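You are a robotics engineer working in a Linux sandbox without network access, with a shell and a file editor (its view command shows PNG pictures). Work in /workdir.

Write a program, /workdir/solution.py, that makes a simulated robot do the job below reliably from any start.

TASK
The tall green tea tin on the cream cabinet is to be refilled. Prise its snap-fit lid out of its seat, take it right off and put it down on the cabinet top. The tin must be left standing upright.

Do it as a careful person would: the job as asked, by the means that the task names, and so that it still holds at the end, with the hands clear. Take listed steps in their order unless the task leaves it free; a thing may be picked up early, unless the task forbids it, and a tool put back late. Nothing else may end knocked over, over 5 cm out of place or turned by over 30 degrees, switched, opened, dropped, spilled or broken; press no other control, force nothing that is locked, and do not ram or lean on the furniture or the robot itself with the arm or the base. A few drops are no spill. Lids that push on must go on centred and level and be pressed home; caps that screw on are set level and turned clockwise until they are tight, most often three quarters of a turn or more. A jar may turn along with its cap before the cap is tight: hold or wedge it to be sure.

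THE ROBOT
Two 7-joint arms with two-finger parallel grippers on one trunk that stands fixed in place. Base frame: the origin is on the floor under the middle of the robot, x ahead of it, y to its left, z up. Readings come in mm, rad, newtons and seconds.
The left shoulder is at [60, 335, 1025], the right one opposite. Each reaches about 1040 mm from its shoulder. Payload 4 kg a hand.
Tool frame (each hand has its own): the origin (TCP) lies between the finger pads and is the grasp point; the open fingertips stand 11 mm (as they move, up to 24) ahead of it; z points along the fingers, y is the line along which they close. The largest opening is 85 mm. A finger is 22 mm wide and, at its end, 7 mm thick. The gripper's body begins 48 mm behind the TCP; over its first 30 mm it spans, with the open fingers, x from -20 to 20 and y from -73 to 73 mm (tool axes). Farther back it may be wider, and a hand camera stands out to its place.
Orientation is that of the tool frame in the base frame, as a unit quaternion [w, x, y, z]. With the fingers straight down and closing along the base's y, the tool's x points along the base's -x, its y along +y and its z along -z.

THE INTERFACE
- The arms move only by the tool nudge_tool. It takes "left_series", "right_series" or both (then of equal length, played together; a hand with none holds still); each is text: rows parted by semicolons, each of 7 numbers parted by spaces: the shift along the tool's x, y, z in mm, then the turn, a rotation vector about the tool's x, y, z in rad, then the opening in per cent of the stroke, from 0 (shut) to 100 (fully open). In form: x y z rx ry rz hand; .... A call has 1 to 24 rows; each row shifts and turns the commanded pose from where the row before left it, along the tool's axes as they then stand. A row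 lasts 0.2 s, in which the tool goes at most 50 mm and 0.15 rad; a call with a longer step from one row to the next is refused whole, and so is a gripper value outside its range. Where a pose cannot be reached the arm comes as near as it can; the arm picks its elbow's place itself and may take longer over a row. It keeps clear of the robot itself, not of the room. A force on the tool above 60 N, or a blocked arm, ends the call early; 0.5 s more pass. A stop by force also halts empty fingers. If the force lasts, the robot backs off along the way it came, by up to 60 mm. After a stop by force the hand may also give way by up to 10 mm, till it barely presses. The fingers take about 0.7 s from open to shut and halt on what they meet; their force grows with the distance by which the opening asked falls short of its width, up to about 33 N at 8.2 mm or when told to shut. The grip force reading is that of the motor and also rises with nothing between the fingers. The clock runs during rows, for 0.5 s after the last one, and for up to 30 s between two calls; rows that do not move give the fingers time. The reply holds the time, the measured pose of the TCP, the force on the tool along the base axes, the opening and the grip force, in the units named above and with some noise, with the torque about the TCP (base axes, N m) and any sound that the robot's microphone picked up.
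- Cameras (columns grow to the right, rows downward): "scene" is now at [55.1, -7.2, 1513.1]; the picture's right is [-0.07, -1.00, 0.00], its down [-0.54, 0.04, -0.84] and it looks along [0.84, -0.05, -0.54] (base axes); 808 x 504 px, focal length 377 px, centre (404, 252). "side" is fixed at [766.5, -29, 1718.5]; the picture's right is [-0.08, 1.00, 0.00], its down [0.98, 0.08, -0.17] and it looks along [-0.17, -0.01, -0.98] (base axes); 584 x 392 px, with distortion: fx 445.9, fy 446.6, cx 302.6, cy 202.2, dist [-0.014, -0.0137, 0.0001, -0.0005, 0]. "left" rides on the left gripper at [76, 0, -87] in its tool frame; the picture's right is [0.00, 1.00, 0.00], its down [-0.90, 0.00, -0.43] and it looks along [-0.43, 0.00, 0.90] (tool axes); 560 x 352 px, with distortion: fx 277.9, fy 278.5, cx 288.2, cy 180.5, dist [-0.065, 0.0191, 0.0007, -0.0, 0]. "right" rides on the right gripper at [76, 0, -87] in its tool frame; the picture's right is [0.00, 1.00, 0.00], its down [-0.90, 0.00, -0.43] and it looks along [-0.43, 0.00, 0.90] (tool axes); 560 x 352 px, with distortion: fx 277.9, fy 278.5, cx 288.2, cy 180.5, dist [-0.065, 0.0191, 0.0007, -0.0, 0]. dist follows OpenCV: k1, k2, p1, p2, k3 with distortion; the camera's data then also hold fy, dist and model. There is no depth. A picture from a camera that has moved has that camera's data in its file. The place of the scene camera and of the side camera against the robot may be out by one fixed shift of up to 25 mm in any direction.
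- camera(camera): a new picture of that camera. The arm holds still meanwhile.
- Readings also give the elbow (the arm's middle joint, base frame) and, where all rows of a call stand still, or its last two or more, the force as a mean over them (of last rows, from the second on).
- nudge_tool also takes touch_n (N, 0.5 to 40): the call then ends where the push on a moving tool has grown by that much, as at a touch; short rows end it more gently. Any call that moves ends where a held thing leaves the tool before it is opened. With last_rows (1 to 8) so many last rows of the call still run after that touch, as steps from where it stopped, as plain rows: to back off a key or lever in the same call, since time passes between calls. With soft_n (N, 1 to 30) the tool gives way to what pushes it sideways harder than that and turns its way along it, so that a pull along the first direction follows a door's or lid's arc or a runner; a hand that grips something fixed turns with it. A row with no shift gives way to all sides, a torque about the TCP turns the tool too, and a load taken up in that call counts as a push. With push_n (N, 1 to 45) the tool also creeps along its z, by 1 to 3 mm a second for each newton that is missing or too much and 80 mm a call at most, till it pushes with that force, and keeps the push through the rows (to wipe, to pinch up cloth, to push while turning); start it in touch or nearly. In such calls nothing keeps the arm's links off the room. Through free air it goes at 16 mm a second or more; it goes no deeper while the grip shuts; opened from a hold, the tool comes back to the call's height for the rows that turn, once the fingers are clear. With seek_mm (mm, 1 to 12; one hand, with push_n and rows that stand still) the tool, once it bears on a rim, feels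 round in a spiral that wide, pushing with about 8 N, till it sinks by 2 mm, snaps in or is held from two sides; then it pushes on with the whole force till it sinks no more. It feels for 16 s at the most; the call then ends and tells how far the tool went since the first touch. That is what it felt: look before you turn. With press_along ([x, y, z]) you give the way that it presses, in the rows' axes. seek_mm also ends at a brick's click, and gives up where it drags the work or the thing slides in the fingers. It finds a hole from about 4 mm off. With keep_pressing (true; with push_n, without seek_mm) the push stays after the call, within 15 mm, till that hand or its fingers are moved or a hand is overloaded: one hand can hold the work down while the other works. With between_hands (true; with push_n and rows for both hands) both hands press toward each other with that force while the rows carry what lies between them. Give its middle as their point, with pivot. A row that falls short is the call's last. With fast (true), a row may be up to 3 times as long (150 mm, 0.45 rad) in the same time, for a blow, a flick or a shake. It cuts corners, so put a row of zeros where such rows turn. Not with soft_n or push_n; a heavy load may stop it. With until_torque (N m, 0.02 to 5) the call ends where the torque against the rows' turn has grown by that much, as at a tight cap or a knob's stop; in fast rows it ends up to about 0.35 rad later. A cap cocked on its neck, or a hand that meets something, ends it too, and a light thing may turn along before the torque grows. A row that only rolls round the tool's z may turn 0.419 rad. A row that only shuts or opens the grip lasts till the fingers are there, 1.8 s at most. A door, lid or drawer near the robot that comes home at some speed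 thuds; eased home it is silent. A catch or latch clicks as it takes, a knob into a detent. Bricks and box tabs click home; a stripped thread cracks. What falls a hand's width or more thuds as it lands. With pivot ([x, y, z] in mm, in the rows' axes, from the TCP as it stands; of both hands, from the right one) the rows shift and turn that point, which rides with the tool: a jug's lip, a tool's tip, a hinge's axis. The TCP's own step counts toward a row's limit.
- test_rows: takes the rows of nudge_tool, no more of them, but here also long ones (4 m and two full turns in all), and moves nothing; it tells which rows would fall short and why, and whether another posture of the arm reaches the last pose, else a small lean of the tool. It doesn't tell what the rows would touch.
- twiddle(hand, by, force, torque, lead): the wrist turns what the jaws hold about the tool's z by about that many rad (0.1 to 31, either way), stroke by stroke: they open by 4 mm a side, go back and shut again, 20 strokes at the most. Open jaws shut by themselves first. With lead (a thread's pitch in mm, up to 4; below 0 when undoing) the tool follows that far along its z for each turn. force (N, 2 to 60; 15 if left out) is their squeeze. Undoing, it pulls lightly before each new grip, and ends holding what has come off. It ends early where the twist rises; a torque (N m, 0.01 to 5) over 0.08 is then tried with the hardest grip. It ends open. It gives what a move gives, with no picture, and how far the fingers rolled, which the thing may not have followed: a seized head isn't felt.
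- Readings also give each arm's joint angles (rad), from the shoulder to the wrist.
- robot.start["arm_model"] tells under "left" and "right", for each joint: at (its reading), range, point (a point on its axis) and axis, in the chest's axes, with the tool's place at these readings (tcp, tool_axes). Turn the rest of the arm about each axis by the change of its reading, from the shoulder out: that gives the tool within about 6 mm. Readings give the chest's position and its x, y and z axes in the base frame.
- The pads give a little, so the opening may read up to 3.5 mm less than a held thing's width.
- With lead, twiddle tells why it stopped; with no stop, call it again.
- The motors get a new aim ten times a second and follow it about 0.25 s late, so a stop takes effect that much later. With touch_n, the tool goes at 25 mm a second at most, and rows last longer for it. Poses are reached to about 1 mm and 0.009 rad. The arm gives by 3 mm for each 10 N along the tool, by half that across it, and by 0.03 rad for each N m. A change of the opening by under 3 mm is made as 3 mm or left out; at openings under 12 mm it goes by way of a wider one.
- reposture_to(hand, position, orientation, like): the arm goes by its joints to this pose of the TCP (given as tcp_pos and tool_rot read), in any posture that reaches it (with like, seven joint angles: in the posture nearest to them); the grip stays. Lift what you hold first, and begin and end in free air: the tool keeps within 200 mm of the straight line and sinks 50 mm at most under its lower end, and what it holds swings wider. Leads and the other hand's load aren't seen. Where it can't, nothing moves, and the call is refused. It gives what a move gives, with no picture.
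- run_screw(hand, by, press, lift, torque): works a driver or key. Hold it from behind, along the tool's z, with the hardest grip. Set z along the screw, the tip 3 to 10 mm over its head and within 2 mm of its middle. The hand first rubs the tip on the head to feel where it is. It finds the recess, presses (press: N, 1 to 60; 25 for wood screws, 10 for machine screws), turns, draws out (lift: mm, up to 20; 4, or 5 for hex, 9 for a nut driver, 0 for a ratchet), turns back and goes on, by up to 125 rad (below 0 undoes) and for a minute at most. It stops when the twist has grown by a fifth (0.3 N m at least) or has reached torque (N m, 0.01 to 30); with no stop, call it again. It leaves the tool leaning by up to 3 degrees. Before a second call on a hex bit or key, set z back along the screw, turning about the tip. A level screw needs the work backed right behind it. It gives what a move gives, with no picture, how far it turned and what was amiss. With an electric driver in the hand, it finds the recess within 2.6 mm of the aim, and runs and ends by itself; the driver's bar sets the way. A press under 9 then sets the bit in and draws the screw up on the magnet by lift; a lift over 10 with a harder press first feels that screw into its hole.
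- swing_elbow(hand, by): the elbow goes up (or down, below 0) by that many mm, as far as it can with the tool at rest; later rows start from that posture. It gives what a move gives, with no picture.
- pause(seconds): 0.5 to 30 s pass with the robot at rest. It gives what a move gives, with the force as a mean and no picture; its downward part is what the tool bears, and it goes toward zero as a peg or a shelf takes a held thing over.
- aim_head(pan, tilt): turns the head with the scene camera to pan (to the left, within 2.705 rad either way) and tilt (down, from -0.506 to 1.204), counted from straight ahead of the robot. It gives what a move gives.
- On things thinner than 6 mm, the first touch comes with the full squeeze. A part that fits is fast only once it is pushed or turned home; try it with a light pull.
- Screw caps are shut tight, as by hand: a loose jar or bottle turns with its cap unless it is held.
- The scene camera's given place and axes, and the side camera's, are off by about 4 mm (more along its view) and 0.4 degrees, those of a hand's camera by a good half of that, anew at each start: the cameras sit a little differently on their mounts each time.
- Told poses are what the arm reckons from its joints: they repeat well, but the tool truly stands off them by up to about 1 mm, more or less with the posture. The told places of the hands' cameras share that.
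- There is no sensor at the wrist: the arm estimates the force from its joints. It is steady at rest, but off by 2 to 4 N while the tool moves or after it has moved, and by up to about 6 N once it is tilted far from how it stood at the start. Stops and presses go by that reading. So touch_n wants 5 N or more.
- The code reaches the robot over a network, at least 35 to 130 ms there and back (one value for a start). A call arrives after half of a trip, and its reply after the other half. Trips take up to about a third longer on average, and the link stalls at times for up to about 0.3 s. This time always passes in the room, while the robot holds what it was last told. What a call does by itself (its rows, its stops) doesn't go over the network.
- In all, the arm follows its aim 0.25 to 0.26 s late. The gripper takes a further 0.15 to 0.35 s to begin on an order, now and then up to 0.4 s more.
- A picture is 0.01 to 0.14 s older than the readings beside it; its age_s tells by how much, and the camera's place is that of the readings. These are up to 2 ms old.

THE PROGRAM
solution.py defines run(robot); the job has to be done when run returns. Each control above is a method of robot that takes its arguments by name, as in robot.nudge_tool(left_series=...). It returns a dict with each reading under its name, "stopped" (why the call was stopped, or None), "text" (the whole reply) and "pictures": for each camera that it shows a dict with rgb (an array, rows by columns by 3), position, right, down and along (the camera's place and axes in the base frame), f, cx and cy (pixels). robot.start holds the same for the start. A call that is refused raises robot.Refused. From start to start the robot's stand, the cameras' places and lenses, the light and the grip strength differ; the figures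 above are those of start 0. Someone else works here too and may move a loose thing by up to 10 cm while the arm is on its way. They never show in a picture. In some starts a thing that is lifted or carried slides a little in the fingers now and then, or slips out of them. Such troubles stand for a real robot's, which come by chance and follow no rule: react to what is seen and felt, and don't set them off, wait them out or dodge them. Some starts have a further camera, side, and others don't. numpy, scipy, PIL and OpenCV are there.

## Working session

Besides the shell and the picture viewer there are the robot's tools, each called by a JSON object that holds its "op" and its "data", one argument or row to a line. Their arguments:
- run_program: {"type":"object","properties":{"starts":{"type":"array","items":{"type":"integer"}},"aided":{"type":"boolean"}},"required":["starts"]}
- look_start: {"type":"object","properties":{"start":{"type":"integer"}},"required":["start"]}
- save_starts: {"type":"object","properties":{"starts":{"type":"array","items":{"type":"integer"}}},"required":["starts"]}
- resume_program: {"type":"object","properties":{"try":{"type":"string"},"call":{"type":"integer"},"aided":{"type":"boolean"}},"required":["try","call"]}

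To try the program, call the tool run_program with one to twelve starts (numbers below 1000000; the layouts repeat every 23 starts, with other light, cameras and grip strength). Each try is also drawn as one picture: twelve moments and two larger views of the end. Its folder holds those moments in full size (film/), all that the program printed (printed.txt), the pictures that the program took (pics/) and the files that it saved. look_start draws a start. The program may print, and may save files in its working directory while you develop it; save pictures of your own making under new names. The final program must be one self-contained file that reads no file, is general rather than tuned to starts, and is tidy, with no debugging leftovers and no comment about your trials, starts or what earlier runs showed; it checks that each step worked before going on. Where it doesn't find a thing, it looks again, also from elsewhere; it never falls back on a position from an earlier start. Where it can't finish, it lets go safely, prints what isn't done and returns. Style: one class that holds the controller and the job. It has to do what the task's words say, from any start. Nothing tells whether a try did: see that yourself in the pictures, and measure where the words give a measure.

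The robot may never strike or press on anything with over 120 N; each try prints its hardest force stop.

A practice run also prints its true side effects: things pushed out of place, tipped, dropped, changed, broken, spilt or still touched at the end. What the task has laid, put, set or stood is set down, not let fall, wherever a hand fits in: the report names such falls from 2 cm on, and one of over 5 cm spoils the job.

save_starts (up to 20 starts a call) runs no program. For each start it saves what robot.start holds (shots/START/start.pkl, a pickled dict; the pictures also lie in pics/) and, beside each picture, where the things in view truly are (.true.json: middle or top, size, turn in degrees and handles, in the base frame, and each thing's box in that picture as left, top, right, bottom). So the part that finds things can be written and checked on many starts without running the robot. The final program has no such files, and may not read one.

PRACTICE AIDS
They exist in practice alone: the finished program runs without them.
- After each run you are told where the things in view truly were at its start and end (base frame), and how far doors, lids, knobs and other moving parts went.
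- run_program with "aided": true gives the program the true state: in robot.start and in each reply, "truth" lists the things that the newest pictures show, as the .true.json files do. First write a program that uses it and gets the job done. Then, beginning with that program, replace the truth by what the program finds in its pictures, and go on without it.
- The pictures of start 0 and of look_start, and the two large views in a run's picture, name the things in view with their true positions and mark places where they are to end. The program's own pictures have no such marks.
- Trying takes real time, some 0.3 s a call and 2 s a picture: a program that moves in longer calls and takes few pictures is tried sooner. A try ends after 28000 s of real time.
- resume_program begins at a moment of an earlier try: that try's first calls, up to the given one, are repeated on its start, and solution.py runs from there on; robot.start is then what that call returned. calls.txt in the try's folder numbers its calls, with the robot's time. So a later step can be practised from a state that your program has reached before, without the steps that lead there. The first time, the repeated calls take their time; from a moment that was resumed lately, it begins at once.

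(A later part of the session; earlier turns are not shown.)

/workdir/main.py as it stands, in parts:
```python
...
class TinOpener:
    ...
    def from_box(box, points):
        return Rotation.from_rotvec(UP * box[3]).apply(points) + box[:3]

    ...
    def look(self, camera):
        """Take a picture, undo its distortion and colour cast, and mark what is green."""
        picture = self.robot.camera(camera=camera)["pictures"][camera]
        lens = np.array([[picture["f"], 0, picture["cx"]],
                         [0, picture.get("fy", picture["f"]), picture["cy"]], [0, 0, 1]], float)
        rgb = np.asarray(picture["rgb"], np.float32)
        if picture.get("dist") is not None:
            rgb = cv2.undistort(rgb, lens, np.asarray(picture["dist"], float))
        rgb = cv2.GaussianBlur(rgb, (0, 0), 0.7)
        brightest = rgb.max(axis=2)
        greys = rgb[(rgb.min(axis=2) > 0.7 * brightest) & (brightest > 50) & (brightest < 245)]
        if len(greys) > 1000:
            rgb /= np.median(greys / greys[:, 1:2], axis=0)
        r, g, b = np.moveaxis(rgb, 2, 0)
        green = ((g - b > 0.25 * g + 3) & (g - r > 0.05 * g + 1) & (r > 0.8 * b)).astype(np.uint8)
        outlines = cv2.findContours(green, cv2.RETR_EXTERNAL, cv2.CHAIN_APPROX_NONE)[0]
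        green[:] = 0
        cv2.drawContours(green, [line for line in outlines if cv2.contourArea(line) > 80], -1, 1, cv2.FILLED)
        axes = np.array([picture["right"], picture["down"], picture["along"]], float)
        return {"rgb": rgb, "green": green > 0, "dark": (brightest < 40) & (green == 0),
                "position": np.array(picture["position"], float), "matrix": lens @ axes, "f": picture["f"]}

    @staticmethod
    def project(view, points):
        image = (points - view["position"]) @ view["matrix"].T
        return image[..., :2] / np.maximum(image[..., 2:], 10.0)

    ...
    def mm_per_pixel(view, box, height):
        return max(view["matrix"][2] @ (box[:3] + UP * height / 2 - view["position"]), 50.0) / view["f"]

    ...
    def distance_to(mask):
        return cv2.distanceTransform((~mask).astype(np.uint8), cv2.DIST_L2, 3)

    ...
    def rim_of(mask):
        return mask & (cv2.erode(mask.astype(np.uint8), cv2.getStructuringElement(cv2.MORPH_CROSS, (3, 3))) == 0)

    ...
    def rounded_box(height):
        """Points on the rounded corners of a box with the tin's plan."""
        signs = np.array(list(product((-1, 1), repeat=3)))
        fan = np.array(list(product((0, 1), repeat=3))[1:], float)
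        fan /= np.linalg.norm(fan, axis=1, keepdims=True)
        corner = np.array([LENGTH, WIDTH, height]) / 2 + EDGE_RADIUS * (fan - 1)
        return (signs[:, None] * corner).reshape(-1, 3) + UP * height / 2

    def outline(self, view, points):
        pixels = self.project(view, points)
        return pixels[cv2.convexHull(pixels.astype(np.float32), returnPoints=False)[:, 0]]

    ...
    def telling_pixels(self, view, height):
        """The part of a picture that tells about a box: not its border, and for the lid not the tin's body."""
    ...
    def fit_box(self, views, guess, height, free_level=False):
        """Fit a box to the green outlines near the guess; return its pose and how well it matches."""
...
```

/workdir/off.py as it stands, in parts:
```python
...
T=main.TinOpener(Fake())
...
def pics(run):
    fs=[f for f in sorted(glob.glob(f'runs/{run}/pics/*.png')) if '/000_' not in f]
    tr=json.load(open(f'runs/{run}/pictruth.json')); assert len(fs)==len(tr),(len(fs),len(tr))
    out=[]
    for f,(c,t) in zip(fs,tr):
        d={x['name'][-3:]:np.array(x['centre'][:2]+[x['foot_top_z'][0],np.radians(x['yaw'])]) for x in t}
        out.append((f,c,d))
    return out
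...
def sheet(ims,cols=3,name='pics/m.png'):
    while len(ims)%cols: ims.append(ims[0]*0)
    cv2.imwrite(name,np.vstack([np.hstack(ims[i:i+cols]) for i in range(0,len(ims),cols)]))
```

View /workdir/pics/m.png

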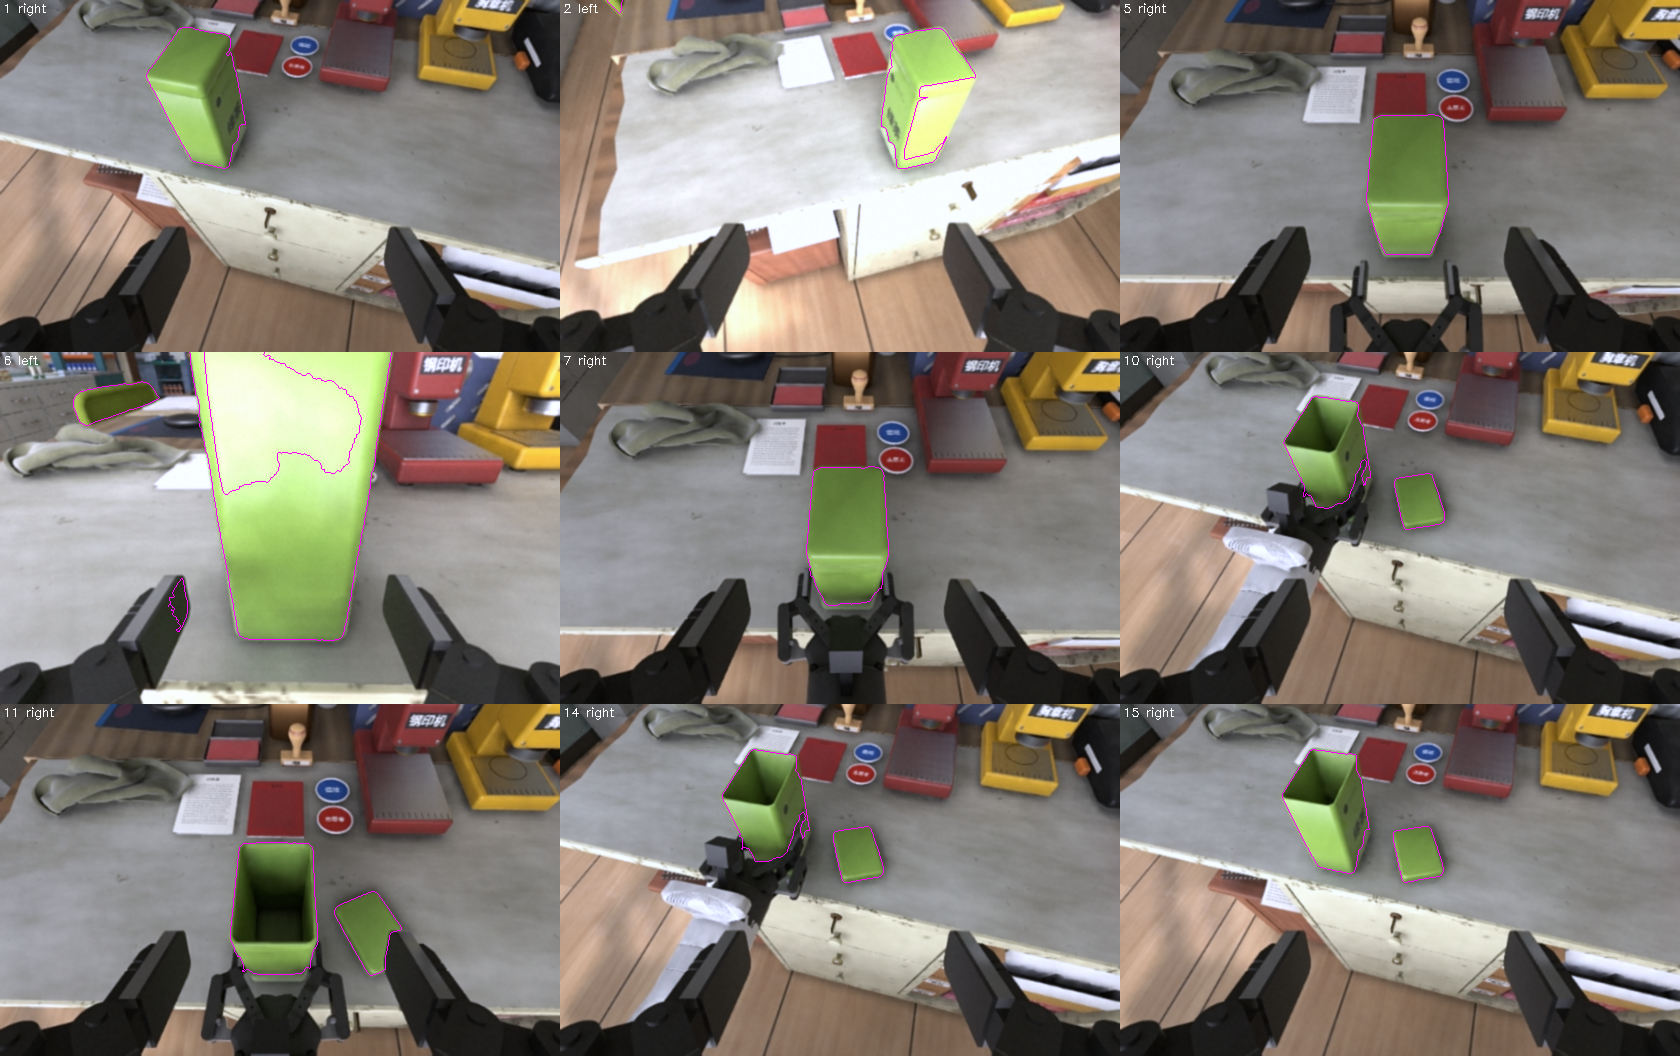

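```bash
cd /workdir && cat > t2.py <<'EOF'
from off import *
P=pics('016_start0')
for k,pts in ((2,[(375,110),(370,130),(470,10),(200,120),(290,230),(390,215),(335,140)]),(6,[(290,60),(250,40),(300,90),(470,100),(260,340)])):
    raw=cv2.imread(P[k][0])[...,::-1]; v=T.look(P[k][0])
    for x,y in pts: print(k,(x,y),raw[y,x],v['rgb'][y,x].round())
# single-view fits at the true level
import collections
E=collections.defaultdict(list)
for run in sorted(glob.glob('runs/01[06]_start*')):
    P=pics(run[5:])
    for k,(f,c,d) in enumerate(P[:9]):
        if c=='scene' or 'tin' not in d: continue
        t=d['tin']; v=T.look(f); b,m=T.fit_box([v],t+[3,3,0,.05],173.)
        e=b-t; e[3]=np.degrees(e[3]); E[k].append([*e[[0,1,3]],m])
for k in E: a=np.array(E[k]); print(k,'mean',a.mean(0),'sd',a.std(0),'max',np.abs(a).max(0)[:3],'minmatch',a[:,3].min().round(2))
EOF
python3 t2.py
```

```text
2 (375, 110) [254 255 161] [249. 254. 185.]
2 (370, 130) [253 253 139] [249. 254. 161.]
2 (470, 10) [154 138 104] [214. 196. 111.]
2 (200, 120) [228 227 199] [225. 227. 230.]
2 (290, 230) [255 255 254] [250. 255. 286.]
2 (390, 215) [255 255 244] [249. 255. 268.]
2 (335, 140) [192 228 125] [185. 225. 140.]
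6 (290, 60) [251 252 191] [247. 254. 222.]
6 (250, 40) [254 254 197] [250. 254. 232.]
6 (300, 90) [241 255 178] [236. 254. 205.]
6 (470, 100) [155 140 117] [146. 138. 139.]
6 (260, 340) [253 243 196] [209. 207. 188.]
1 mean [1.53 0.65 3.96 0.78] sd [2.12 2.97 1.72 0.08] max [3.85 4.68 6.54] minmatch 0.66
2 mean [ 2.38 -0.5  -2.06  0.82] sd [2.23 3.11 1.62 0.11] max [4.48 7.99 3.7 ] minmatch 0.5
3 mean [ 1.33 -0.15 -0.04  0.96] sd [2.59 2.2  0.23 0.06] max [7.38 3.34 0.47] minmatch 0.77
4 mean [ 1.6  -1.33 -3.01  0.97] sd [2.99 2.45 3.28 0.03] max [5.4  6.32 8.9 ] minmatch 0.88
5 mean [ 1.16 -0.16  0.03  0.95] sd [2.6  2.17 0.19 0.06] max [7.18 3.4  0.42] minmatch 0.77
6 mean [1.85 1.14 1.11 0.93] sd [3.26 2.41 3.08 0.12] max [6.08 5.28 5.24] minmatch 0.66
7 mean [-0.32 -0.15  0.01  0.85] sd [2.11 2.17 0.23 0.07] max [5.72 3.38 0.5 ] minmatch 0.73
8 mean [-0.03  0.14  0.1   0.87] sd [1.99 2.47 0.4  0.06] max [5.44 3.43 0.69] minmatch 0.77
```

```bash
cd /workdir && cat > t3.py <<'EOF'
from off import *
ims=[]
for run,k in (('016_start4',1),('016_start6',1),('016_start12',2),('010_start9',2)):
    f,c,d=pics(run)[k]; v=T.look(f); t=d['tin']
    pts=T.project(v,T.from_box(t,T.rounded_box(173.))); c0=pts.mean(0).astype(int); S=5
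    x0,y0=max(c0[0]-65,0),max(c0[1]-85,0)
    im=cv2.resize(np.clip(v['rgb'][y0:y0+170,x0:x0+130,::-1],0,255).astype(np.uint8),None,fx=S,fy=S,interpolation=cv2.INTER_CUBIC)
    o=(T.outline(v,T.from_box(t,T.rounded_box(173.)))-[x0,y0]+.5)*S
    cv2.polylines(im,[o.astype(np.int32)],True,(0,255,255),1)
    for y,x in np.argwhere(T.rim_of(v['green'])): cv2.circle(im,(int((x-x0+.5)*S),int((y-y0+.5)*S)),1,(255,0,255),-1)
    ims.append(cv2.resize(im,(480,628)))
sheet(ims,4)
EOF
python3 t3.py
```

```text
(no output)
```

View /workdir/pics/m.png

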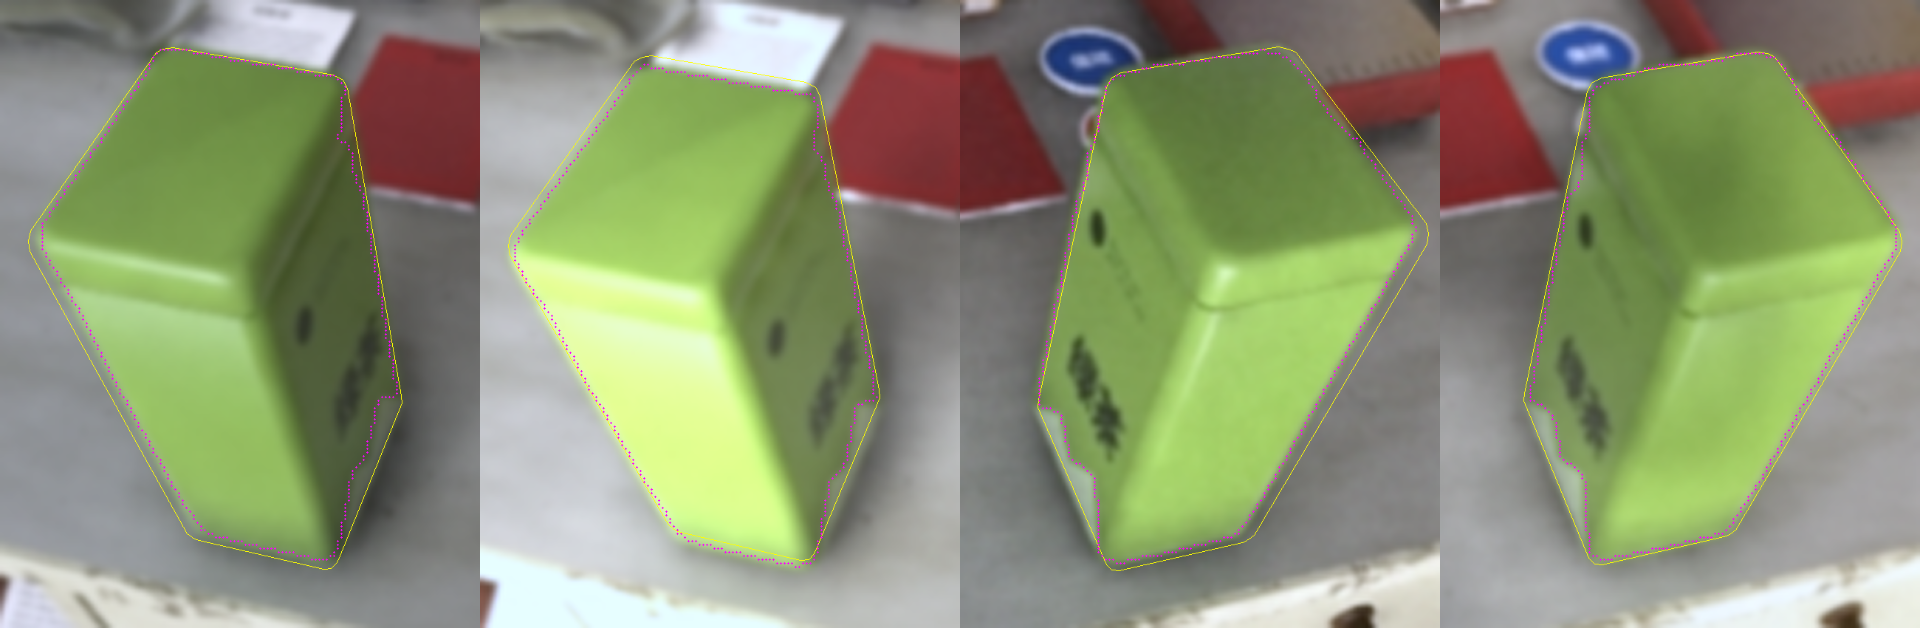

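```bash
cd /workdir && cat > t4.py <<'EOF'
from off import *
from scipy.optimize import least_squares
from itertools import product
D=[]
for run in sorted(glob.glob('runs/01[06]_start*')):
    P=pics(run[5:])
    for k in (1,2,3,4):
        f,c,d=P[k]
        if 'tin' not in d: continue
        v=T.look(f); t=d['tin']
        rim=np.argwhere(T.rim_of(v['green'])&T.telling_pixels(v,173.)&(T.distance_to(v['dark'])>2.5))[:,::-1]
        D.append([v,t,rim,T.mm_per_pixel(v,t,173.)])
def shape(rp,rt,L=100,W=70,h=173.):
    a=np.linspace(0,np.pi/2,5); P=[]
    for sx,sy in product((-1,1),repeat=2):
        for inset,z in [(0,0)]+[(rt*(1-np.cos(b)),h-rt+rt*np.sin(b)) for b in (0,np.pi/4,np.pi/2)]:
            P+=[[sx*(L/2-rp+(rp-inset)*np.cos(x)),sy*(W/2-rp+(rp-inset)*np.sin(x)),z] for x in a]
    return np.array(P)
def gap(v,t,rim,S):
    o=T.outline(v,T.from_box(t,S)); n=(np.roll(o,-1,0)-o)[:,::-1]*[1,-1]; n/=np.linalg.norm(n,axis=1,keepdims=True)+1e-9
    return (rim@n.T-(o*n).sum(1)).max(1)
for d in D: d[2]=d[2][np.abs(gap(d[0],d[1],d[2],shape(9,4)))<7]
def cost(rp,rt,bias):
    S=shape(rp,rt); tot=0
    for v,t,rim,sc in D:
        tot+=least_squares(lambda o:gap(v,t,rim+o,S)+bias,[0,0],loss='cauchy',f_scale=.7).cost/len(rim)
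    return tot/len(D)
from scipy.optimize import minimize
for x0 in ([10,4,.5],):
    r=minimize(lambda x:cost(*x),x0,method='Nelder-Mead',options=dict(maxfev=70,initial_simplex=np.array([[10,4,.5],[13,4,.5],[10,2,.5],[10,4,.9]]))); print(r.x,r.fun)
print(cost(6,5.9,0),cost(10,4,.5),cost(12,3,.5))
EOF
time python3 t4.py
```

```text
[5.47 5.37 1.2 ] 0.21884989669056926
0.330997647037011 0.24654641785399417 0.28156011862570074
real	0m13.935s
user	0m13.947s
sys	0m0.240s
```

```bash
cd /workdir && python3 - <<'EOF'
s=open('main.py').read()
old=s[s.index("        rgb = cv2.GaussianBlur(rgb, (0, 0), 0.7)"):s.index("        axes = np.array([picture[\"right\"]")]
new='''        rgb = cv2.GaussianBlur(rgb, (0, 0), 0.7)
        brightest, glare = rgb.max(axis=2), rgb[..., 1] > 230
        greys = rgb[(rgb.min(axis=2) > 0.7 * brightest) & (brightest > 50) & (brightest < 245)]
        if len(greys) > 1000:
            rgb /= np.median(greys / greys[:, 1:2], axis=0)
        r, g, b = np.moveaxis(rgb, 2, 0)
        green = ((g - b > 0.25 * g + 3) & (g - r > 0.05 * g + 1) & (r > 0.8 * b)).astype(np.uint8)
        patches, hulls = np.zeros_like(green), np.zeros_like(green)
        for line in cv2.findContours(green, cv2.RETR_EXTERNAL, cv2.CHAIN_APPROX_NONE)[0]:
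            if cv2.contourArea(line) > 80:
                cv2.fillPoly(patches, [line], 1)
                cv2.fillConvexPoly(hulls, cv2.convexHull(line), 1)
        # Glare bleaches parts of a patch, and blur takes about a pixel off its edge.
        green = cv2.dilate(patches | (hulls & glare), np.ones((3, 3), np.uint8))
'''
s=s.replace(old,new)
open('main.py','w').write(s)
EOF
cat > t2.py <<'EOF'
from off import *
import collections
for fl in (False,True):
  E=collections.defaultdict(list)
  for run in sorted(glob.glob('runs/01[06]_start*')):
    P=pics(run[5:])
    for k,(f,c,d) in enumerate(P[:9]):
        if 'tin' not in d: continue
        t=d['tin']; v=T.look(f); b,m=T.fit_box([v],t+[3,3,8*fl,.05],173.,fl)
        e=b-t; e[3]=np.degrees(e[3]); E[k].append([*e,m])
  for k in E: a=np.array(E[k]); print(k,'mean',a.mean(0),'sd',a.std(0),'max',np.abs(a).max(0)[:4],'minmatch',a[:,4].min().round(2))
EOF
python3 t2.py
```

```text
0 mean [0.36 5.66 0.   2.73 0.96] sd [10.87  8.43  0.    4.83  0.05] max [22.59 16.2   0.    8.48] minmatch 0.84
1 mean [2.14 2.03 0.   0.26 0.91] sd [2.59 2.97 0.   0.75 0.04] max [4.84 6.14 0.   1.73] minmatch 0.85
2 mean [ 2.   -1.03  0.    1.66  0.94] sd [2.66 3.53 0.   1.67 0.03] max [5.41 9.12 0.   5.76] minmatch 0.88
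3 mean [ 0.39 -0.08  0.    0.16  0.99] sd [2.08 2.21 0.   0.35 0.01] max [4.85 3.35 0.   1.  ] minmatch 0.97
4 mean [-0.94  0.47  0.   -0.2   0.96] sd [2.97 1.69 0.   1.62 0.04] max [5.87 3.25 0.   4.22] minmatch 0.85
5 mean [ 0.55 -0.13  0.    0.16  0.99] sd [2.05 2.22 0.   0.22 0.02] max [4.81 3.36 0.   0.53] minmatch 0.94
6 mean [0.58 1.14 0.   1.08 0.99] sd [3.21 1.73 0.   2.01 0.  ] max [5.5  3.97 0.   5.76] minmatch 0.99
7 mean [ 0.71 -0.1   0.   -0.01  0.92] sd [2.08 2.15 0.   0.39 0.05] max [4.71 3.4  0.   0.88] minmatch 0.79
8 mean [0.64 0.19 0.   0.11 0.92] sd [2.12 2.47 0.   0.63 0.05] max [4.75 3.43 0.   1.15] minmatch 0.79
0 mean [-22.65   5.88  19.69   1.7    0.97] sd [10.58  8.87  6.51  2.65  0.03] max [46.31 15.49 33.63  6.09] minmatch 0.91
1 mean [0.13 0.46 1.66 0.8  0.91] sd [2.3  1.99 2.22 0.37 0.04] max [4.5  2.8  4.24 1.67] minmatch 0.83
2 mean [-1.04  1.37  2.67  0.22  0.94] sd [2.76 1.34 3.06 0.31 0.02] max [6.57 3.38 8.94 0.71] minmatch 0.9
3 mean [-0.96 -0.14  2.17  0.04  0.99] sd [2.28 2.18 1.85 0.21 0.  ] max [5.55 3.33 4.52 0.49] minmatch 0.98
4 mean [-1.73  0.63  1.01  0.05  0.99] sd [3.59 1.91 1.89 1.08 0.01] max [8.71 4.34 3.91 2.32] minmatch 0.98
5 mean [-1.27 -0.14  2.51  0.1   0.98] sd [2.21 2.16 1.88 0.17 0.01] max [5.7  3.36 5.13 0.45] minmatch 0.96
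6 mean [ 1.01  0.44 -1.38 -0.06  0.99] sd [3.57 1.34 1.82 0.36 0.  ] max [6.2  3.02 4.57 0.59] minmatch 0.99
7 mean [-2.17 -0.15  3.28  0.06  0.88] sd [2.19 2.15 1.84 0.14 0.06] max [6.64 3.36 5.48 0.35] minmatch 0.79
8 mean [-1.96  0.13  3.04  0.08  0.89] sd [2.15 2.42 1.96 0.33 0.07] max [6.26 3.31 5.23 0.68] minmatch 0.79
```

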